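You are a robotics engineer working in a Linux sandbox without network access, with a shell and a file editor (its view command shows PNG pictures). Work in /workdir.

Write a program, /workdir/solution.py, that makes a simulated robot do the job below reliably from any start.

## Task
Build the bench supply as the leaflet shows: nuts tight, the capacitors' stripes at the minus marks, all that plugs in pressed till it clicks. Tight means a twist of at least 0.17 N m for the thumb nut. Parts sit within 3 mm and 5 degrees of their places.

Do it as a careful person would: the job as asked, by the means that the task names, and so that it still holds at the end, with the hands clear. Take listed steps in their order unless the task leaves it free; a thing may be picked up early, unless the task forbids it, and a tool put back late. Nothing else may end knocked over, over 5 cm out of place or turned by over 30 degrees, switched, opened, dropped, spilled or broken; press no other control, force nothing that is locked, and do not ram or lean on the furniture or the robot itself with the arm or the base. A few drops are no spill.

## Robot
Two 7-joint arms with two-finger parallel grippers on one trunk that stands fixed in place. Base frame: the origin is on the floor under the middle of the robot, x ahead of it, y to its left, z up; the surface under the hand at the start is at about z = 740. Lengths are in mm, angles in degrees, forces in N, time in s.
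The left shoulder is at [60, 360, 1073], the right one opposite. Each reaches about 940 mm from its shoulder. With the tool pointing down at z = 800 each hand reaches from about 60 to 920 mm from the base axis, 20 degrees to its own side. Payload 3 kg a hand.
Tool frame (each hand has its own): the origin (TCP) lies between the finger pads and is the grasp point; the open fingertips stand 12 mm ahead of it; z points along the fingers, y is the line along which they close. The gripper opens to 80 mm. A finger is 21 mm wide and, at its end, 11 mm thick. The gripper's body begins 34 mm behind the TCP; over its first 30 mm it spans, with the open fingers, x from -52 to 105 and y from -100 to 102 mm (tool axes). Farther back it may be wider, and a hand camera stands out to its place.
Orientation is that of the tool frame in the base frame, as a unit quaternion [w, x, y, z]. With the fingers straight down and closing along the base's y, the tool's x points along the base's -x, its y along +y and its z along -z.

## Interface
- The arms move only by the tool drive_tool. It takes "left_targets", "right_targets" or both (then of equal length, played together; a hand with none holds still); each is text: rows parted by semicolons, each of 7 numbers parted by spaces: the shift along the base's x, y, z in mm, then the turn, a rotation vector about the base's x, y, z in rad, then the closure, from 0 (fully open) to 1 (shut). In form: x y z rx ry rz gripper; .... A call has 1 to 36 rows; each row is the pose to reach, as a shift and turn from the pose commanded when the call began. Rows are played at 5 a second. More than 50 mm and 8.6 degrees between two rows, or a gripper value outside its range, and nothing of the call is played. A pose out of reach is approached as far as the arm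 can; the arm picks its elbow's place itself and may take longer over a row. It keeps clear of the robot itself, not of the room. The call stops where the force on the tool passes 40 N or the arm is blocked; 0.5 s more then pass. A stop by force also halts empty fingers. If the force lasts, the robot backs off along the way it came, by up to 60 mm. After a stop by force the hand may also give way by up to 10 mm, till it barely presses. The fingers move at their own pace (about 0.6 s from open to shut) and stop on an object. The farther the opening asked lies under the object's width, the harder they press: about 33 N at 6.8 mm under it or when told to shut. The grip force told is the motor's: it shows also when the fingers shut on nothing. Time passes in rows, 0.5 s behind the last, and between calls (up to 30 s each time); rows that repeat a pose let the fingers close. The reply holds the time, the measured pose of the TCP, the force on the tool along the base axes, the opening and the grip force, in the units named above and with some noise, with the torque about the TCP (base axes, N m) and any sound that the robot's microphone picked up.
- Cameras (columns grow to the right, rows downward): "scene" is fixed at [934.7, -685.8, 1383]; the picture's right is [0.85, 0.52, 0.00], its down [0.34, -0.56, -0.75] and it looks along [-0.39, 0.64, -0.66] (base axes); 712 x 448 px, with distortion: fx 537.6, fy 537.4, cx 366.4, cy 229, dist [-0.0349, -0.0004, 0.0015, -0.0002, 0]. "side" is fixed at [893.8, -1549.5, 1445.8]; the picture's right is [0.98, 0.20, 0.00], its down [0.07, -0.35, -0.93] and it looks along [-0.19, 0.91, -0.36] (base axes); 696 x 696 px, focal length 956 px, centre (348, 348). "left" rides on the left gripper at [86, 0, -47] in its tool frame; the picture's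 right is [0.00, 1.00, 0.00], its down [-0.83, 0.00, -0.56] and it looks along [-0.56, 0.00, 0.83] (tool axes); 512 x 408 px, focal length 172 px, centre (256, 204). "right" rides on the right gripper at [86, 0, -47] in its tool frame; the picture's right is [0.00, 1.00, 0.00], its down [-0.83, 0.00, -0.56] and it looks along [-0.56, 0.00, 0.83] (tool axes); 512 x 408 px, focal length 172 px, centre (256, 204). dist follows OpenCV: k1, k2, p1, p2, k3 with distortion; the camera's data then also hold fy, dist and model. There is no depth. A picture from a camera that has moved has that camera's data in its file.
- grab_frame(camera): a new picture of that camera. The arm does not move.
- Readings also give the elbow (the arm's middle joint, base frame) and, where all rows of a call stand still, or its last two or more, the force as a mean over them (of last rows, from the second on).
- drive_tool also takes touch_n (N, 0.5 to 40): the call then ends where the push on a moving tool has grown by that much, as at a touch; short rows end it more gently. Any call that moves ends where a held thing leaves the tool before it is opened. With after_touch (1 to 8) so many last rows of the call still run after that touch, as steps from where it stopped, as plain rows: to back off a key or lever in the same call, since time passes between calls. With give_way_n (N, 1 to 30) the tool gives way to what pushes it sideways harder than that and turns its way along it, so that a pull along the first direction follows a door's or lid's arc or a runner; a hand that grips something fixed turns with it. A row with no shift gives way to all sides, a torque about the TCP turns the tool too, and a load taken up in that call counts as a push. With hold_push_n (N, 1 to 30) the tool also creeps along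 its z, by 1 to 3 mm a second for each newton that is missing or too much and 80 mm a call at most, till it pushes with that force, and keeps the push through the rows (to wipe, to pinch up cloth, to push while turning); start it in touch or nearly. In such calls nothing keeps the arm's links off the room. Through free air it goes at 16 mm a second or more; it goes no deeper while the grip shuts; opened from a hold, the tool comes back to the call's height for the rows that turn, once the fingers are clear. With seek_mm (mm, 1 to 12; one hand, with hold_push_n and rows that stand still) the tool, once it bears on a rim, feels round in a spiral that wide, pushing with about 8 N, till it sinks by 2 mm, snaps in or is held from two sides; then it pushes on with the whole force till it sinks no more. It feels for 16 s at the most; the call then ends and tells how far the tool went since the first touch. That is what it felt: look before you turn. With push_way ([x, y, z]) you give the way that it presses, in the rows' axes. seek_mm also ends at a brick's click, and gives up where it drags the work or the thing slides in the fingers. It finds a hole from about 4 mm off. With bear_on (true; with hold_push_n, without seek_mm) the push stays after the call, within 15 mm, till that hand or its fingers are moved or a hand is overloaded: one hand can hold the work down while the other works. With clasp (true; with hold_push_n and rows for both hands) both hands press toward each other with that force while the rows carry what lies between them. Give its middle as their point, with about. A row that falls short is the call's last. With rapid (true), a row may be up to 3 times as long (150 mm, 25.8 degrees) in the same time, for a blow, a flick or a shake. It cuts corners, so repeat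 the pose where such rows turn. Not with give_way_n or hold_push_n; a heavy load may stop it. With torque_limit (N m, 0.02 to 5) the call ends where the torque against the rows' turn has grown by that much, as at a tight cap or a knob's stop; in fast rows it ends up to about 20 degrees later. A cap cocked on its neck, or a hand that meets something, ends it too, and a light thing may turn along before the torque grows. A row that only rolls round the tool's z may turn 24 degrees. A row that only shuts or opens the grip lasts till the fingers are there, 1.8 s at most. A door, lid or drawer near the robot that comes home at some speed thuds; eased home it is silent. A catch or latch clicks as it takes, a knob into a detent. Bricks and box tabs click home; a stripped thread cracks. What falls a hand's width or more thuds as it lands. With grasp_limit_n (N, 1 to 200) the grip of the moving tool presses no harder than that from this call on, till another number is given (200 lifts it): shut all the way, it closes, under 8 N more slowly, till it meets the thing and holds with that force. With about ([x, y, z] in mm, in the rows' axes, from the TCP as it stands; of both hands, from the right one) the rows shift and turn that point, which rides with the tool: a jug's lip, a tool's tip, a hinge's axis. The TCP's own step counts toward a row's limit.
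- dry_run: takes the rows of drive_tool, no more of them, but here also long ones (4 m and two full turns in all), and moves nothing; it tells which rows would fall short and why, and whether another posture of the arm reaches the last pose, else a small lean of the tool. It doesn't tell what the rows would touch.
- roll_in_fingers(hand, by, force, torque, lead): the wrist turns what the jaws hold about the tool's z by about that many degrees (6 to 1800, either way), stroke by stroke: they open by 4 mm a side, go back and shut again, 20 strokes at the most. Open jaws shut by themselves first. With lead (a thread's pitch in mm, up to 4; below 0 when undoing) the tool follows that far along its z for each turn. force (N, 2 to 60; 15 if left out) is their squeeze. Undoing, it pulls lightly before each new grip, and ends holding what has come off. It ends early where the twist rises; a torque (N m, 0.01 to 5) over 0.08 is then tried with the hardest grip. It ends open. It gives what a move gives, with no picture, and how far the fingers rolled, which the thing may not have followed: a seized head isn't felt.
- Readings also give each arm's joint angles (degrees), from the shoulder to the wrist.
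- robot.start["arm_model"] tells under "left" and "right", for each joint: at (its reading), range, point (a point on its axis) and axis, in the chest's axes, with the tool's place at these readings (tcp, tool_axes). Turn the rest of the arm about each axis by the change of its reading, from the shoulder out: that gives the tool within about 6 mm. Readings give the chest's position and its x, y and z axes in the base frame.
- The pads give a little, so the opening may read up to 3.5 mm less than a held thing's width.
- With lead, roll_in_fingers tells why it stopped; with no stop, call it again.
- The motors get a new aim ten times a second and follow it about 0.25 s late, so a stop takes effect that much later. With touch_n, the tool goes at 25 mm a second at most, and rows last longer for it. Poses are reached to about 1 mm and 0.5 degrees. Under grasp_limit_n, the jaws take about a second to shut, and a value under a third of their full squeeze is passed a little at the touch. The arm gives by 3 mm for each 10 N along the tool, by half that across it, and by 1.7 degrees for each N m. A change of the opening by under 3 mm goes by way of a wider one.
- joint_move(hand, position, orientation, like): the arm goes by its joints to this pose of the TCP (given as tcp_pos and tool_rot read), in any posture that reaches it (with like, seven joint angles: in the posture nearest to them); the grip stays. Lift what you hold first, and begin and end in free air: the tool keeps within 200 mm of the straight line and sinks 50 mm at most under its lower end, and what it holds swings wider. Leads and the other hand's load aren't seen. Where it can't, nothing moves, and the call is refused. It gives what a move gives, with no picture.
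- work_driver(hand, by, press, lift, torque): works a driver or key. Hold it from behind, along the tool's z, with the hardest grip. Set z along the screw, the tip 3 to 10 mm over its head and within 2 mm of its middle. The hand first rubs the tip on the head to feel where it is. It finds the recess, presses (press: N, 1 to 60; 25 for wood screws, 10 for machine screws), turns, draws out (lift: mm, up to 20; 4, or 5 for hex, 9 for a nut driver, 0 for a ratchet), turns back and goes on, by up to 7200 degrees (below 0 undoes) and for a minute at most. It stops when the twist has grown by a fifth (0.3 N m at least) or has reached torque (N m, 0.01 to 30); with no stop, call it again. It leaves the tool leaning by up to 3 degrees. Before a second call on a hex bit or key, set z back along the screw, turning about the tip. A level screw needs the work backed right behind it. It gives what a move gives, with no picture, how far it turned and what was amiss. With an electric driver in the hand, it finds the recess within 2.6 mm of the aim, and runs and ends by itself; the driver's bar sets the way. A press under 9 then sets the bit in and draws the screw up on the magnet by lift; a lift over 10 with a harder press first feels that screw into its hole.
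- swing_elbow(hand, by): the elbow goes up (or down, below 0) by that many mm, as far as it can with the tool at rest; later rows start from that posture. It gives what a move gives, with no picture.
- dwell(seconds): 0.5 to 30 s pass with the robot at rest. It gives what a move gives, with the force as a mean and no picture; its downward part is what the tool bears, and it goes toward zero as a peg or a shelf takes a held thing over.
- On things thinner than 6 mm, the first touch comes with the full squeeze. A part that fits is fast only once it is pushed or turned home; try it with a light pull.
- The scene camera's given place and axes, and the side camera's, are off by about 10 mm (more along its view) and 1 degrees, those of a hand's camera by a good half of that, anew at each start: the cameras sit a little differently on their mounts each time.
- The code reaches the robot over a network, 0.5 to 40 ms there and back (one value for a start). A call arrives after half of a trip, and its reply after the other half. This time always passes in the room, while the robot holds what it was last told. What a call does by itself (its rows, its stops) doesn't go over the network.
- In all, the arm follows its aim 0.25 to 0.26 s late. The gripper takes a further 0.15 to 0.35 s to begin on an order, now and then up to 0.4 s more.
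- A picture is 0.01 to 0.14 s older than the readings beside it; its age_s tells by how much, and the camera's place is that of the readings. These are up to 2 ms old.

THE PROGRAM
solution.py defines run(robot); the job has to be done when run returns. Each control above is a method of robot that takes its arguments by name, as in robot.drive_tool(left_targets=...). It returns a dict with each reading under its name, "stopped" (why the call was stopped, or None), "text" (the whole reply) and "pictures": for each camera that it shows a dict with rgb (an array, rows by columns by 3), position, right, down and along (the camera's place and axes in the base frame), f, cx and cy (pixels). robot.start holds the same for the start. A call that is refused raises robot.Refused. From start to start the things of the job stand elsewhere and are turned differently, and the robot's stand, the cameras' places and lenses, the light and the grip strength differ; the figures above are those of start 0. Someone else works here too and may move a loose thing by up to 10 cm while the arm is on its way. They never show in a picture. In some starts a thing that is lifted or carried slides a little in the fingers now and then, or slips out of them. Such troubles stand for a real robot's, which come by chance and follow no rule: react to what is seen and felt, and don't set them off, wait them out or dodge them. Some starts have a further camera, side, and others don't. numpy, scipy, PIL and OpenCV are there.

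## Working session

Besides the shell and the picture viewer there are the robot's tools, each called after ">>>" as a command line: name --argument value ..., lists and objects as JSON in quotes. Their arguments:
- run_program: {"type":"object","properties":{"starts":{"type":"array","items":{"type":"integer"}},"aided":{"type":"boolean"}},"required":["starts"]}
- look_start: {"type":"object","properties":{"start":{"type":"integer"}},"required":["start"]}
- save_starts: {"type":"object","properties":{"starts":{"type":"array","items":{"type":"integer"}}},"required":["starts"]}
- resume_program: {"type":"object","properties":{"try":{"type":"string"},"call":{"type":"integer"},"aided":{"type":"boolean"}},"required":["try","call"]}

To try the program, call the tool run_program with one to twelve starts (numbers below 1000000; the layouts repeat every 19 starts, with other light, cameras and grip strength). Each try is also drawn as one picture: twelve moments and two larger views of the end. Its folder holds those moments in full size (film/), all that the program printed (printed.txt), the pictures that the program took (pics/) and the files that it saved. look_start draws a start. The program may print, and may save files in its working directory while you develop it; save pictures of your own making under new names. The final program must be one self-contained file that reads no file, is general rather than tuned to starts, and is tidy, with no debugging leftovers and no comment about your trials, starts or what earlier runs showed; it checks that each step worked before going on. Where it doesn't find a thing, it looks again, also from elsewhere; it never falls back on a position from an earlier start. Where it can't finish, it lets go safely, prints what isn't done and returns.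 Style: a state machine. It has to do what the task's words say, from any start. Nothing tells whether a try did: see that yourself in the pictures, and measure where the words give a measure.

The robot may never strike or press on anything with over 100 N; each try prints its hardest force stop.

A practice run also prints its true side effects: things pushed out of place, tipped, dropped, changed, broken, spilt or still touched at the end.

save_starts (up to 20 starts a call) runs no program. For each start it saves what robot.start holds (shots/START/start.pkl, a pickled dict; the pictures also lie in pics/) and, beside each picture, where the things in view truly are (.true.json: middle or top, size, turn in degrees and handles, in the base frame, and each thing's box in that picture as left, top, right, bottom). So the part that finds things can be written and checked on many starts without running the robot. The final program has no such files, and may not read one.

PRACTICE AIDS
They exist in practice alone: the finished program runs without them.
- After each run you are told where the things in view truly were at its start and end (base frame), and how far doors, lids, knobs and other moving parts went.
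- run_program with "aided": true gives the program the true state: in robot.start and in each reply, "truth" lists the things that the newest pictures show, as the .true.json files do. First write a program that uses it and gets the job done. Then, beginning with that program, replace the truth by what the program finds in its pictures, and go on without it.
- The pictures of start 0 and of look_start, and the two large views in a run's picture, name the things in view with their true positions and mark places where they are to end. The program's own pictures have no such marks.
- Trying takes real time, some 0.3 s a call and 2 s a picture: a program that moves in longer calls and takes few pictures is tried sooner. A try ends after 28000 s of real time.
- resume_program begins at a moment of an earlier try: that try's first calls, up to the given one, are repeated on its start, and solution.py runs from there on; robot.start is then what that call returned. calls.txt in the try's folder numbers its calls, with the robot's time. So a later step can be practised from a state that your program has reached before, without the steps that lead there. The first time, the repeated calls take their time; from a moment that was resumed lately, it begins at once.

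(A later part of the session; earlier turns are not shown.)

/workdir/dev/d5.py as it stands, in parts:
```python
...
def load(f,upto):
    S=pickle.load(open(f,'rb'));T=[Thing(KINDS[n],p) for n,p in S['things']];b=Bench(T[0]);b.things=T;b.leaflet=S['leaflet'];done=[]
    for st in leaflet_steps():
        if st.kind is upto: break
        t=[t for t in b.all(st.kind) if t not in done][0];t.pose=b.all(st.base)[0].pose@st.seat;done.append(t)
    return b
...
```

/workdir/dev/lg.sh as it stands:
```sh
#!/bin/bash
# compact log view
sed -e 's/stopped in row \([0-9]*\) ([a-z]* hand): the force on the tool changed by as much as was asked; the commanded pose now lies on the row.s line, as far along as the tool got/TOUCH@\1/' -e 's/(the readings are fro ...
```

```bash
cd /workdir && dev/lg.sh runs/013_start1/log.txt | cut -c1-250 | grep -n "tighten\|stroke" | head -12; dev/lg.sh runs/013_start1/log.txt | cut -c1-250 | awk '/SAVED nuts/{exit} {print}' | tail -42; python3 - <<'E'
import pickle
s=pickle.load(open('/workdir/shots/1/start.pkl','rb'))
print(s.keys())
for h in('left','right'):
    m=s['arm_model'][h]
    print(h,[ (j['range']) for j in m['joints']] if 'joints' in m else m)
E
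```

```text
154:stroke err [-0.4  0.1  5.3] [-0.1 -0.1 92.5]
159:stroke err [-1.3 -0.2  4.7] [ 0.5 -0.1 91.5]
164:stroke err [-1.5 -0.1  3.3] [ 0.3  0.4 91.6]
169:stroke err [-1.   0.   3.3] [-0.1 -0.1 93.2]
174:stroke err [-1.7 -0.1  2.6] [ 0.3  0.1 92.2]
179:stroke err [-1.3 -0.3  2.5] [ 0.3  0.6 92.4]
184:stroke err [-1.  -0.5  1.3] [-0.   0.3 92.6]
189:stroke err [-0.8 -0.5 -0.2] [ 0.1 -0.5 92.4]
194:stroke err [-0.7 -0.6 -0.3] [ -0.   -0.  -33.5]
197:tighten 0.15 err [-0.7 -0.6 -0.3] [  0.    0.1 -35. ]
200:tighten 0.25 err [-0.6 -0.5 -0.3] [  0.2   0.1 -44.8]
202:   #165 t=332 roll_ l n=1 last=[] {by: 360, force: 15, torque: 0.22, lead: 1.0} -> 555.9 32.5 74.0 F[-0.3, -0.2, -0.5] M[0.02, -0.02, 0.01] op 35.8 g 0 fingers rolled: 146.0 / strokes: 3 / stopped: the twist at the wrist rose to the torque asked for
   #294 t=580 drive l n=2 last=[0.0, 0.0, 0.0] {grasp_limit_n: 12} -> 602.5 -122.5 59.9 F[-0.1, 0.3, -0.2] M[0.02, 0.0, -0.01] op 0.0 g 8 stops so far: 1, the hardest at 40 N
   #295 t=583 drive l n=12 last=[-0.0, 0.0, -0.7] {torque_limit: 0.1} -> 602.8 -122.5 58.7 F[-0.5, -0.6, -0.8] M[-0.02, 0.01, 0.04] op 0.0 g 8 stops so far: 1, the hardest at 40 N
stroke err [-1.1  0.6 -9.1] [ 0.   0.1 91.7]
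   #296 t=584 drive l n=2 last=[0.0, 0.0, 0.0]  -> 602.7 -122.6 58.6 F[0.3, 0.5, -0.2] M[0.02, 0.0, -0.01] op 31.8 g 0 stops so far: 1, the hardest at 40 N
   #297 t=588 drive l n=12 last=[0.4, -0.3, -0.2] {rapid: True} -> 602.6 -122.7 58.4 F[0.2, 0.3, 0.3] M[0.02, -0.04, -0.03] op 31.8 g 0 stops so far: 1, the hardest at 40 N
   #298 t=590 drive l n=2 last=[0.0, 0.0, 0.0] {grasp_limit_n: 12} -> 603.0 -122.6 58.7 F[1.0, 0.1, 1.1] M[-0.02, 0.0, 0.01] op 0.0 g 8 stops so far: 1, the hardest at 40 N
   #299 t=593 drive l n=12 last=[0.0, 0.0, -0.7] {torque_limit: 0.1} -> 602.9 -123.7 58.5 F[0.4, 0.5, -0.3] M[0.01, -0.01, 0.04] op 0.0 g 8 stops so far: 1, the hardest at 40 N
stroke err [ 0.  -0.4 -9.3] [-0.4  0.  91.5]
   #300 t=595 drive l n=2 last=[0.0, 0.0, 0.0]  -> 603.1 -123.4 58.4 F[0.0, -0.2, 1.0] M[-0.03, 0.03, -0.04] op 32.0 g 0 stops so far: 1, the hardest at 40 N
   #301 t=598 drive l n=12 last=[0.0, 0.5, -0.7] {rapid: True} -> 602.7 -123.3 58.1 F[0.5, 0.7, 0.0] M[-0.04, 0.0, -0.02] op 32.0 g 0 stops so far: 1, the hardest at 40 N
   #302 t=601 drive l n=2 last=[0.0, 0.0, 0.0] {grasp_limit_n: 12} -> 603.6 -123.0 57.4 F[0.5, 0.2, 0.0] M[-0.02, 0.04, 0.0] op 0.2 g 9 stops so far: 1, the hardest at 40 N
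   #303 t=604 drive l n=12 last=[0.0, 0.0, -0.7] {torque_limit: 0.1} -> 603.3 -123.2 57.2 F[0.0, 0.2, 0.3] M[-0.02, 0.05, -0.01] op 0.2 g 9 stops so far: 1, the hardest at 40 N
stroke err [  0.    0.9 -10.6] [ 0.2 -0.7 91.2]
   #304 t=605 drive l n=2 last=[0.0, 0.0, 0.0]  -> 603.5 -122.8 57.2 F[0.6, -0.4, 0.3] M[0.02, 0.0, -0.01] op 31.8 g 0 stops so far: 1, the hardest at 40 N
   #305 t=608 drive l n=12 last=[-0.4, -0.1, -0.2] {rapid: True} -> 602.8 -122.2 56.6 F[0.1, -0.7, -0.3] M[0.02, 0.01, 0.01] op 31.8 g 0 stops so far: 1, the hardest at 40 N
   #306 t=611 drive l n=2 last=[0.0, 0.0, 0.0] {grasp_limit_n: 12} -> 602.6 -122.3 56.6 F[0.2, 0.6, -0.4] M[0.03, -0.01, 0.0] op 0.1 g 9 stops so far: 1, the hardest at 40 N
   #307 t=614 drive l n=12 last=[-0.0, -0.0, -0.7] {torque_limit: 0.1} -> 603.2 -122.3 55.4 F[-0.1, 0.4, 0.1] M[0.02, 0.02, 0.02] op 0.1 g 9 stops so far: 1, the hardest at 40 N
stroke err [ -0.9   0.8 -12.4] [-0.3  0.4 91.4]
   #308 t=615 drive l n=2 last=[0.0, 0.0, 0.0]  -> 602.9 -122.7 55.5 F[0.1, 1.1, 0.0] M[-0.01, 0.0, 0.01] op 31.9 g 0 stops so far: 1, the hardest at 40 N
   #309 t=618 drive l n=12 last=[0.2, -0.2, 0.8] {rapid: True} -> 603.0 -121.5 56.6 F[-0.3, 0.8, -0.2] M[-0.03, 0.04, 0.01] op 31.9 g 0 stops so far: 1, the hardest at 40 N
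   #311 t=619 drive l n=2 last=[0.0, 0.0, 0.0] {grasp_limit_n: 200} -> 602.7 -122.3 56.6 F[0.1, 0.3, -0.7] M[0.01, -0.01, 0.0] op 31.9 g 0 stops so far: 1, the hardest at 40 N
   #312 t=622 drive l n=15 last=[0.0, 0.0, 0.0] {torque_limit: 0.15} -> 603.6 -122.2 56.7 F[-0.2, -1.3, -0.2] M[0.01, 0.01, 0.01] op 31.9 g 0 stops so far: 1, the hardest at 40 N
tighten 0.15 err [ -1.3   1.1 -11.1] [  0.4   0.4 -33.7]
   #313 t=624 drive l n=5 last=[0.0, 0.0, 0.0]  -> 603.5 -122.4 56.7 F[0.8, 0.1, -0.5] M[0.0, 0.01, 0.03] op 31.9 g 0 stops so far: 1, the hardest at 40 N
   #314 t=627 drive l n=15 last=[0.0, 0.0, 0.0] {torque_limit: 0.25} -> 602.7 -123.0 56.5 F[-0.3, 0.1, 0.1] M[0.03, 0.01, 0.0] op 31.9 g 0 stops so far: 1, the hardest at 40 N
tighten 0.25 err [ -1.6   0.1 -11.3] [  0.4   0.5 -63.9]
   #315 t=629 drive l n=5 last=[0.0, 0.0, 0.0]  -> 602.5 -123.3 56.6 F[-0.9, 0.5, -0.2] M[0.02, 0.04, 0.0] op 31.9 g 0 stops so far: 1, the hardest at 40 N
   #316 t=632 drive l n=15 last=[0.0, 0.0, 0.0] {torque_limit: 0.35} -> 602.8 -123.3 56.6 F[-0.5, 0.1, 0.1] M[-0.02, 0.01, 0.02] op 31.9 g 0 stops so far: 1, the hardest at 40 N
tighten 0.35 err [ -1.6   0.2 -11.2] [  0.2   0.8 -93.9]
   #317 t=634 drive l n=5 last=[0.0, 0.0, 0.0]  -> 602.8 -123.4 56.6 F[0.4, 0.3, 1.1] M[0.03, 0.0, -0.02] op 31.9 g 0 stops so far: 1, the hardest at 40 N
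   #318 t=637 drive l n=15 last=[0.0, 0.0, 0.0] {torque_limit: 0.5} -> 602.7 -122.7 56.4 F[0.2, -0.7, -0.7] M[-0.01, -0.02, 0.02] op 31.9 g 0 stops so far: 1, the hardest at 40 N
tighten 0.5 err [ -2.1   0.7 -11.4] [-1.00e-01  8.00e-01 -1.24e+02]
   #319 t=639 drive l n=5 last=[0.0, 0.0, 0.0]  -> 602.8 -122.7 56.6 F[0.2, -0.5, -0.1] M[-0.01, -0.03, 0.0] op 31.9 g 0 stops so far: 1, the hardest at 40 N
   #320 t=642 drive l n=15 last=[0.0, 0.0, 0.0] {torque_limit: 0.7} -> 602.8 -123.3 56.8 F[0.2, 0.0, 0.4] M[-0.05, 0.02, 0.02] op 31.9 g 0 stops so far: 1, the hardest at 40 N
tighten 0.7 err [ -1.4   0.4 -11. ] [  -0.2    0.5 -153.8]
   #321 t=644 drive l n=5 last=[0.0, 0.0, 0.0]  -> 602.8 -123.5 56.9 F[0.0, -0.9, 0.0] M[0.01, 0.01, -0.01] op 31.9 g 0 stops so far: 1, the hardest at 40 N
   #323 t=645 drive l n=2 last=[0.0, 0.0, 0.0]  -> 602.8 -123.4 56.9 F[-0.6, 0.6, -0.4] M[0.0, -0.01, -0.02] op 40.1 g 0 stops so far: 1, the hardest at 40 N
   #324 t=646 drive l n=3 last=[0.0, 0.0, 10.0]  -> 602.6 -122.9 66.5 F[0.4, -0.1, -0.1] M[0.0, 0.01, 0.01] op 40.1 g 0 stops so far: 1, the hardest at 40 N
   #325 t=647 drive l n=2 last=[0.0, 0.0, 35.0]  -> 603.0 -122.1 101.8 F[0.8, 0.2, -1.0] M[0.01, 0.02, 0.02] op 40.1 g 0 stops so far: 1, the hardest at 40 N
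placed thumb nut [  0.6   0.8 -11.5] 0.27
refit chassis [599.4 -63.1 -0.0 | yaw -41.0 tilt 0.0] -> [598.5 -63.7 -0.0 | yaw -41.1 tilt 0.0] 0.87
   #328 t=654 drive l n=26 last=[-253.0, 522.1, 208.2]  -> 349.3 399.2 309.6 F[-0.2, 0.2, -0.1] M[0.01, 0.0, 0.0] op 40.1 g 0 stops so far: 1, the hardest at 40 N
dict_keys(['stopped', 'text', 'time', 'left_tcp_pos', 'left_tool_rot', 'left_wrist_force', 'left_moment', 'left_opening', 'left_grasp_force', 'left_joint angles', 'left_elbow', 'right_tcp_pos', 'right_tool_rot', 'right_wrist_force', 'right_moment', 'right_opening', 'right_grasp_force', 'right_joint angles', 'right_elbow', 'chest position', 'chest axes', 'pictures', 'arm_model'])
left {'at': [9.27, -11.47, 6.22, 144.23, 1.68, 47.18, 14.22], 'range': [[-164.0, 164.0], [-99.0, 99.0], [-164.0, 164.0], [6.0, 174.0], [-164.0, 164.0], [-33.0, 179.0], [-209.0, 119.0]], 'point': [[60.0, 360.0, 0.0], [60.0, 360.0, 0.0], [-2.0, 370.1, 309.7], [75.9, 348.4, 326.0], [402.7, 263.0, 125.5], [402.7, 263.0, 125.5], [488.0, 241.4, 18.5]], 'axis': [[0.0, 0.0, -1.0], [0.1611, 0.9869, 0.0], [0.1962, -0.032, -0.98], [0.2649, 0.964, 0.0215], [-0.7111, 0.1802, 0.6796], [0.2457, 0.9694, 0.0], [-0.0001, 0.0, 1.0]], 'slides': [False, False, False, False, False, False, False], 'tcp': [488.0, 241.4, -81.5], 'tool_axes': [[-1.0, 0.0001, -0.0001], [0.0001, 1.0, 0.0], [0.0001, 0.0, -1.0]]}
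right {'at': [12.79, -12.93, 6.95, 136.98, 1.88, 55.87, 18.5], 'range': [[-164.0, 164.0], [-99.0, 99.0], [-164.0, 164.0], [6.0, 174.0], [-164.0, 164.0], [-33.0, 179.0], [-209.0, 119.0]], 'point': [[60.0, -360.0, 0.0], [60.0, -360.0, 0.0], [-8.9, -375.6, 308.0], [66.7, -348.3, 326.3], [411.1, -230.1, 179.1], [411.1, -230.1, 179.1], [494.6, -202.2, 72.1]], 'axis': [[0.0, 0.0, 1.0], [-0.2213, 0.9752, 0.0], [-0.2182, -0.0495, 0.9747], [-0.3347, 0.942, -0.0271], [0.785, 0.2628, -0.5611], [-0.3173, 0.9483, 0.0002], [0.0, 0.0002, -1.0]], 'slides': [False, False, False, False, False, False, False], 'tcp': [494.6, -202.1, -27.9], 'tool_axes': [[-1.0, 0.0, 0.0], [0.0, 1.0, 0.0002], [0.0, 0.0002, -1.0]]}
```

```bash
cd /workdir && dev/lg.sh runs/013_start1/log.txt | cut -c1-300 | sed -e 's/stops so far[^/]*//' | sed -n '1,26p;138,204p'
```

```text
   #1 t=68 drive l n=19 last=[188.7, -289.6, -250.4]  -> 538.3 110.1 59.8 F[0.0, -1.0, -0.5] M[0.0, -0.04, 0.0] op 28.5 g 0 
refit spacer [538.2 110.1 -0.0 | yaw -131.5 tilt 0.0] -> [538.3 108.8 -0.0 | yaw -131.5 tilt 0.0] 0.85
   #3 t=70 drive l n=2 last=[-0.0, -1.3, -32.8]  -> 538.6 108.5 26.7 F[0.3, -0.2, -0.1] M[0.01, -0.02, -0.01] op 28.5 g 0 
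   #4 t=71 drive l n=3 last=[-0.3, 0.3, -7.7] {touch_n: 5} -> 538.0 109.3 19.4 F[0.0, 0.5, 0.1] M[-0.01, 0.03, -0.02] op 28.5 g 0 
   #5 t=72 drive l n=3 last=[0.3, -0.5, -4.4] {touch_n: 5} -> 537.8 109.4 14.8 F[0.4, 0.2, 0.4] M[-0.04, -0.01, 0.0] op 28.5 g 0 
at grasp err [0.7 0.1 0.2]
   #6 t=73 drive l n=2 last=[0.0, 0.0, 0.0]  -> 537.8 109.3 14.8 F[-0.4, 1.2, -0.8] M[-0.01, -0.02, -0.01] op 12.1 g 43 
   #7 t=74 drive l n=2 last=[0.0, 0.0, 0.0]  -> 537.8 109.3 14.8 F[-0.2, 0.9, -0.3] M[-0.02, -0.01, 0.01] op 12.1 g 43 
   #8 t=75 drive l n=3 last=[0.0, 0.0, 10.0]  -> 537.9 108.9 25.1 F[0.6, 0.0, -0.3] M[-0.01, 0.01, 0.0] op 12.1 g 43 
   #9 t=76 drive l n=2 last=[0.0, 0.0, 30.0]  -> 537.5 109.2 54.2 F[-0.2, 0.2, -0.3] M[0.03, 0.0, -0.01] op 12.1 g 43 
inhand spacer [-0.24 -0.42 -0.  ] 0.83 free [-1.8  -0.41  1.3 ] [0.  0.4 0. ] 0.94
   #11 t=81 drive l n=23 last=[-55.6, -126.2, 27.6]  -> 482.3 -17.2 83.0 F[-0.4, -0.3, 1.1] M[-0.05, -0.01, 0.02] op 12.5 g 43 
inhand spacer [ 0.79 -0.43  0.  ] 0.72 free [ 0.73 -0.52 -0.36] [-0.  -3.6  0. ] 0.83
refit chassis [598.4 -61.7 -0.0 | yaw -41.5 tilt 0.0] -> [599.8 -61.6 0.0 | yaw -41.6 tilt 0.0] 0.79
   #13 t=83 drive l n=5 last=[1.1, 0.7, -18.2]  -> 483.4 -15.9 64.4 F[-0.8, -0.1, 0.2] M[-0.03, -0.03, -0.01] op 12.5 g 43 
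   #14 t=84 drive l n=3 last=[-0.0, -0.6, -3.6] {touch_n: 4} -> 483.5 -17.0 60.9 F[-0.2, -0.1, -0.5] M[0.03, 0.02, 0.02] op 12.5 g 43 
above err [ 0.3 -0.4 37.1] [-0.2  0.3  0.2]
   #15 t=85 drive l n=2 last=[-0.1, 0.5, -2.6] {touch_n: 4} -> 483.6 -16.8 58.1 F[0.1, 0.4, 0.1] M[0.04, -0.02, 0.02] op 12.5 g 42 
above err [ 0.4 -0.1 34.3] [ 0.1 -0.1  0.1]
   #16 t=87 drive l n=28 last=[-0.2, 0.3, -36.3] {touch_n: 4} -> 483.6 -17.1 55.4 F[-0.5, -0.1, 0.3] M[0.0, 0.0, 0.01] op 12.5 g 43 TOUCH@6
down 4 err [ 0.6 -0.3 31.6] [ 0.1 -0.1  0.1]
   #17 t=93 drive l n=26 last=[-0.2, 0.6, -33.6] {touch_n: 10} -> 483.3 -16.4 23.7 F[-0.3, 1.2, 1.9] M[-0.01, -0.02, -0.02] op 12.5 g 43 
down 10 err [-0.1  0.1 -0.1] [ 0.2 -0.2  0.1]
   #19 t=94 drive l n=2 last=[0.0, 0.0, 0.0]  -> 483.4 -16.2 22.6 F[0.6, 0.6, 0.6] M[0.03, 0.05, 0.0] op 22.7 g 0 
   #20 t=95 drive l n=3 last=[0.0, 0.0, 10.0]  -> 483.1 -16.0 31.9 F[-0.4, 0.5, 0.1] M[0.0, 0.0, 0.02] op 22.7 g 0 
   #21 t=96 drive l n=2 last=[0.0, 0.0, 35.0]  -> 481.9 -16.1 66.9 F[0.0, -0.1, -0.6] M[0.03, 0.04, -0.02] op 22.7 g 0 
   #115 t=220 drive l n=3 last=[0.0, 0.0, 10.0]  -> 408.2 181.4 31.9 F[-0.6, -1.0, -0.2] M[-0.01, -0.01, 0.0] op 22.5 g 43 
   #116 t=221 drive l n=2 last=[0.0, 0.0, 30.0]  -> 407.6 181.5 62.1 F[0.6, 0.3, -0.4] M[0.02, 0.02, -0.02] op 22.5 g 43 
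inhand thumb nut [-0.76 -0.51  0.  ] 0.92 free [ 0.23 -0.52 -0.54] [0. 1. 0.] 0.94
   #118 t=224 drive l n=12 last=[148.6, -147.8, 53.9]  -> 557.1 34.1 115.8 F[-0.5, 0.2, -0.4] M[-0.03, -0.01, -0.01] op 22.5 g 43 
inhand thumb nut [-0.47 -0.22 -0.  ] 0.84 free [ 1.9  -0.53 -1.32] [0.  1.8 0. ] 0.9
refit chassis [598.5 -61.8 -0.0 | yaw -41.5 tilt 0.0] -> [599.5 -62.5 -0.0 | yaw -41.4 tilt 0.0] 0.88
   #120 t=226 drive l n=5 last=[0.0, -1.0, -16.8]  -> 557.2 32.8 99.3 F[-1.1, 0.2, -0.5] M[0.03, 0.0, 0.05] op 22.5 g 43 
   #121 t=227 drive l n=4 last=[-0.1, 0.3, -4.3] {touch_n: 4} -> 556.9 32.5 94.7 F[-0.3, -0.1, -0.7] M[0.03, -0.01, -0.01] op 22.5 g 43 
above err [ 0.2 -0.6 20.7] [-0. -0. -0.]
   #122 t=228 drive l n=2 last=[0.2, 0.6, -2.2] {touch_n: 4} -> 556.9 34.0 93.0 F[0.8, 0.3, 0.0] M[0.01, 0.0, -0.01] op 22.5 g 43 
above err [-0.8  0.5 19. ] [-0. -0. -0.]
   #123 t=231 drive l n=16 last=[0.2, -0.9, -21.0] {touch_n: 4} -> 556.7 33.5 79.8 F[0.4, 0.3, -0.5] M[0.01, 0.02, 0.0] op 22.4 g 43 TOUCH@11
down 4 err [-0.6 -0.   5.8] [-0. -0. -0.]
   #124 t=232 drive l n=1 last=[0.0, 0.0, 0.0]  -> 556.7 33.5 79.8 F[-0.6, 0.1, 0.2] M[-0.01, 0.02, 0.04] op 22.4 g 44 
   #125 t=232 drive l n=2 last=[0.0, 0.0, 0.0] {grasp_limit_n: 12} -> 556.7 33.5 79.8 F[0.2, 0.2, 0.0] M[0.03, 0.0, -0.01] op 22.8 g 15 
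   #126 t=235 drive l n=12 last=[0.0, 0.0, -0.7] {torque_limit: 0.1} -> 557.4 33.5 79.3 F[-0.2, 0.7, -0.6] M[0.06, -0.01, -0.05] op 21.6 g 10 
stroke err [-0.4  0.1  5.3] [-0.1 -0.1 92.5]
   #127 t=237 drive l n=2 last=[0.0, 0.0, 0.0]  -> 557.5 33.2 79.5 F[0.1, -0.6, 0.4] M[0.01, -0.02, 0.0] op 31.6 g 0 
   #128 t=240 drive l n=12 last=[-0.8, 0.3, -0.4] {rapid: True} -> 556.7 33.4 78.8 F[1.2, 0.9, -0.2] M[-0.04, 0.03, -0.05] op 31.6 g 0 
   #129 t=242 drive l n=2 last=[0.0, 0.0, 0.0] {grasp_limit_n: 12} -> 556.4 33.2 78.8 F[0.1, 0.4, 1.0] M[-0.01, -0.03, 0.01] op 22.2 g 11 
   #130 t=244 drive l n=12 last=[-0.0, 0.0, -0.7] {torque_limit: 0.1} -> 556.6 33.7 78.7 F[3.0, 1.8, 2.1] M[0.07, -0.02, 0.0] op 21.8 g 9 
stroke err [-1.3 -0.2  4.7] [ 0.5 -0.1 91.5]
   #131 t=246 drive l n=2 last=[0.0, 0.0, 0.0]  -> 555.7 33.7 78.7 F[0.2, -0.1, -0.6] M[0.0, -0.05, 0.02] op 32.0 g 0 
   #132 t=248 drive l n=12 last=[1.0, -0.2, -0.3] {rapid: True} -> 557.9 34.1 77.7 F[0.6, 1.0, -0.2] M[-0.07, 0.01, -0.02] op 32.0 g 0 
   #133 t=250 drive l n=2 last=[0.0, 0.0, 0.0] {grasp_limit_n: 12} -> 556.9 33.7 77.6 F[-1.6, 2.7, -0.4] M[-0.02, 0.0, 0.01] op 22.5 g 10 
   #134 t=253 drive l n=12 last=[-0.0, -0.0, -0.7] {torque_limit: 0.1} -> 556.6 34.0 77.3 F[-4.0, 3.1, 0.0] M[0.06, 0.05, 0.0] op 21.7 g 8 
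stroke err [-1.5 -0.1  3.3] [ 0.3  0.4 91.6]
   #135 t=255 drive l n=2 last=[0.0, 0.0, 0.0]  -> 556.6 34.0 77.3 F[-0.1, 0.6, 0.5] M[-0.05, 0.01, -0.02] op 31.9 g 0 
   #136 t=258 drive l n=12 last=[0.1, -0.5, 0.4] {rapid: True} -> 557.3 33.3 77.8 F[0.2, 0.3, 0.4] M[-0.01, 0.03, -0.04] op 31.9 g 0 
   #137 t=260 drive l n=2 last=[0.0, 0.0, 0.0] {grasp_limit_n: 12} -> 556.9 33.8 77.6 F[-1.3, 3.5, 1.2] M[0.04, 0.02, 0.03] op 22.2 g 7 
   #138 t=263 drive l n=12 last=[-0.0, -0.0, -0.7] {torque_limit: 0.1} -> 556.9 33.9 77.3 F[-1.5, 1.9, -0.2] M[0.01, 0.06, 0.0] op 22.2 g 8 
stroke err [-1.   0.   3.3] [-0.1 -0.1 93.2]
   #139 t=264 drive l n=2 last=[0.0, 0.0, 0.0]  -> 557.8 32.9 77.0 F[-0.4, -0.5, 0.4] M[0.01, 0.02, -0.01] op 32.0 g 0 
   #140 t=267 drive l n=12 last=[-1.1, 0.6, -0.0] {rapid: True} -> 556.2 33.8 76.7 F[0.0, 0.3, 0.7] M[0.01, -0.03, -0.01] op 32.0 g 0 
   #141 t=269 drive l n=2 last=[0.0, 0.0, 0.0] {grasp_limit_n: 12} -> 556.5 33.5 76.9 F[1.2, -0.5, 0.9] M[0.0, -0.01, -0.02] op 22.7 g 9 
   #142 t=272 drive l n=12 last=[-0.0, 0.0, -0.7] {torque_limit: 0.1} -> 556.4 34.1 76.6 F[-1.2, 0.1, 2.6] M[0.07, 0.0, -0.02] op 21.7 g 12 
stroke err [-1.7 -0.1  2.6] [ 0.3  0.1 92.2]
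   #143 t=273 drive l n=2 last=[0.0, 0.0, 0.0]  -> 556.3 33.9 75.4 F[0.2, -0.6, -0.7] M[0.0, -0.01, 0.01] op 31.8 g 0 
   #144 t=276 drive l n=12 last=[0.4, -0.4, 0.9] {rapid: True} -> 556.7 33.2 76.8 F[-0.4, 0.6, 0.4] M[-0.05, -0.01, 0.03] op 31.8 g 0 
   #145 t=277 drive l n=2 last=[0.0, 0.0, 0.0] {grasp_limit_n: 12} -> 556.2 33.2 76.6 F[-0.4, 0.8, 0.0] M[0.04, 0.01, 0.02] op 22.5 g 10 
   #146 t=280 drive l n=12 last=[-0.0, -0.0, -0.7] {torque_limit: 0.1} -> 556.7 33.8 76.5 F[-2.0, 3.5, -0.1] M[0.02, 0.03, 0.01] op 21.5 g 8 
stroke err [-1.3 -0.3  2.5] [ 0.3  0.6 92.4]
   #147 t=282 drive l n=2 last=[0.0, 0.0, 0.0]  -> 556.8 33.8 76.5 F[0.2, -0.3, 0.4] M[-0.01, 0.01, 0.02] op 31.8 g 0 
   #148 t=285 drive l n=12 last=[-0.1, -0.3, -0.9] {rapid: True} -> 556.4 32.7 75.8 F[-0.9, -0.3, -0.1] M[0.01, -0.05, -0.03] op 31.8 g 0 
   #149 t=287 drive l n=2 last=[0.0, 0.0, 0.0] {grasp_limit_n: 12} -> 555.9 33.2 75.4 F[-1.0, 0.7, 0.3] M[0.0, -0.01, 0.01] op 22.3 g 9 
   #150 t=290 drive l n=12 last=[-0.0, -0.0, -0.7] {torque_limit: 0.1} -> 556.7 33.5 75.3 F[-3.8, 4.8, 1.0] M[0.04, -0.01, -0.02] op 21.8 g 7 
stroke err [-1.  -0.5  1.3] [-0.   0.3 92.6]
   #151 t=292 drive l n=2 last=[0.0, 0.0, 0.0]  -> 556.8 33.6 75.4 F[-1.1, -0.1, -0.9] M[0.03, 0.01, -0.01] op 31.9 g 0 
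   #152 t=294 drive l n=12 last=[-0.1, -0.1, -0.5] {rapid: True} -> 556.9 32.6 74.1 F[-0.4, 0.5, 0.0] M[0.03, -0.01, -0.02] op 31.9 g 0 
   #153 t=296 drive l n=2 last=[0.0, 0.0, 0.0] {grasp_limit_n: 12} -> 556.2 33.0 73.7 F[-0.9, 1.5, 0.0] M[-0.01, 0.01, 0.04] op 22.2 g 9 
   #154 t=299 drive l n=12 last=[0.0, 0.0, -0.7] {torque_limit: 0.1} -> 556.6 33.3 73.8 F[-2.7, 5.0, -0.3] M[0.07, 0.06, 0.01] op 21.9 g 8 
stroke err [-0.8 -0.5 -0.2] [ 0.1 -0.5 92.4]
   #155 t=302 drive l n=2 last=[0.0, 0.0, 0.0]  -> 556.7 33.2 73.8 F[-0.6, -0.4, 0.7] M[-0.02, -0.02, -0.02] op 32.2 g 0 
   #156 t=304 drive l n=12 last=[0.0, 0.3, 0.4] {rapid: True} -> 556.5 33.2 73.7 F[1.1, -0.1, -0.2] M[-0.03, 0.01, 0.0] op 32.2 g 0 
   #157 t=306 drive l n=2 last=[0.0, 0.0, 0.0] {grasp_limit_n: 12} -> 556.4 33.2 73.8 F[-0.8, 0.4, -0.1] M[0.02, 0.0, 0.03] op 22.3 g 10 
   #158 t=307 drive l n=12 last=[-0.0, -0.0, -0.7] {torque_limit: 0.1} -> 556.1 33.3 73.7 F[-0.4, -1.2, 0.6] M[-0.07, 0.0, 0.08] op 23.0 g 9 stopped in row 3 (left hand): the torque grew by the amount asked; the commanded pose is now the measured one
stroke err [-0.7 -0.6 -0.3] [ -0.   -0.  -33.5]
   #160 t=308 drive l n=2 last=[0.0, 0.0, 0.0] {grasp_limit_n: 200} -> 556.1 33.3 73.7 F[-0.1, 0.3, 1.2] M[0.02, -0.01, 0.01] op 22.2 g 40 
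   #161 t=309 drive l n=15 last=[0.0, 0.0, 0.0] {torque_limit: 0.15} -> 556.1 33.3 73.7 F[-0.2, 0.2, 0.4] M[-0.04, 0.0, -0.01] op 22.0 g 39 stopped in row 2 (left hand): the torque grew by the amount asked; the commanded pose is now the measured one
tighten 0.15 err [-0.7 -0.6 -0.3] [  0.    0.1 -35. ]
   #162 t=311 drive l n=5 last=[0.0, 0.0, 0.0]  -> 556.1 33.3 73.7 F[0.6, -0.6, -0.2] M[0.06, -0.01, 0.02] op 22.0 g 39 
   #163 t=314 drive l n=15 last=[0.0, 0.0, 0.0] {torque_limit: 0.25} -> 556.2 33.4 73.7 F[-1.0, 0.2, 0.3] M[-0.04, 0.0, 0.05] op 22.0 g 39 stopped in row 6 (left hand): the torque grew by the amount asked; the commanded pose is now the measured one
tighten 0.25 err [-0.6 -0.5 -0.3] [  0.2   0.1 -44.8]
   #164 t=315 drive l n=5 last=[0.0, 0.0, 0.0]  -> 556.2 33.4 73.7 F[0.3, -0.2, 0.3] M[0.02, 0.0, 0.02] op 22.0 g 39 
   #165 t=332 roll_ l n=1 last=[] {by: 360, force: 15, torque: 0.22, lead: 1.0} -> 555.9 32.5 74.0 F[-0.3, -0.2, -0.5] M[0.02, -0.02, 0.01] op 35.8 g 0 fingers rolled: 146.0 / strokes: 3 / stopped: the twist at the wrist rose to the torque asked for
roll err [-0.2 -1.6 -0. ] [   0.5    0.7 -130.7]
   #167 t=333 drive l n=2 last=[0.0, 0.0, 0.0]  -> 555.9 32.5 74.0 F[-0.9, 1.0, -0.5] M[-0.01, 0.03, -0.01] op 35.8 g 0 
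```

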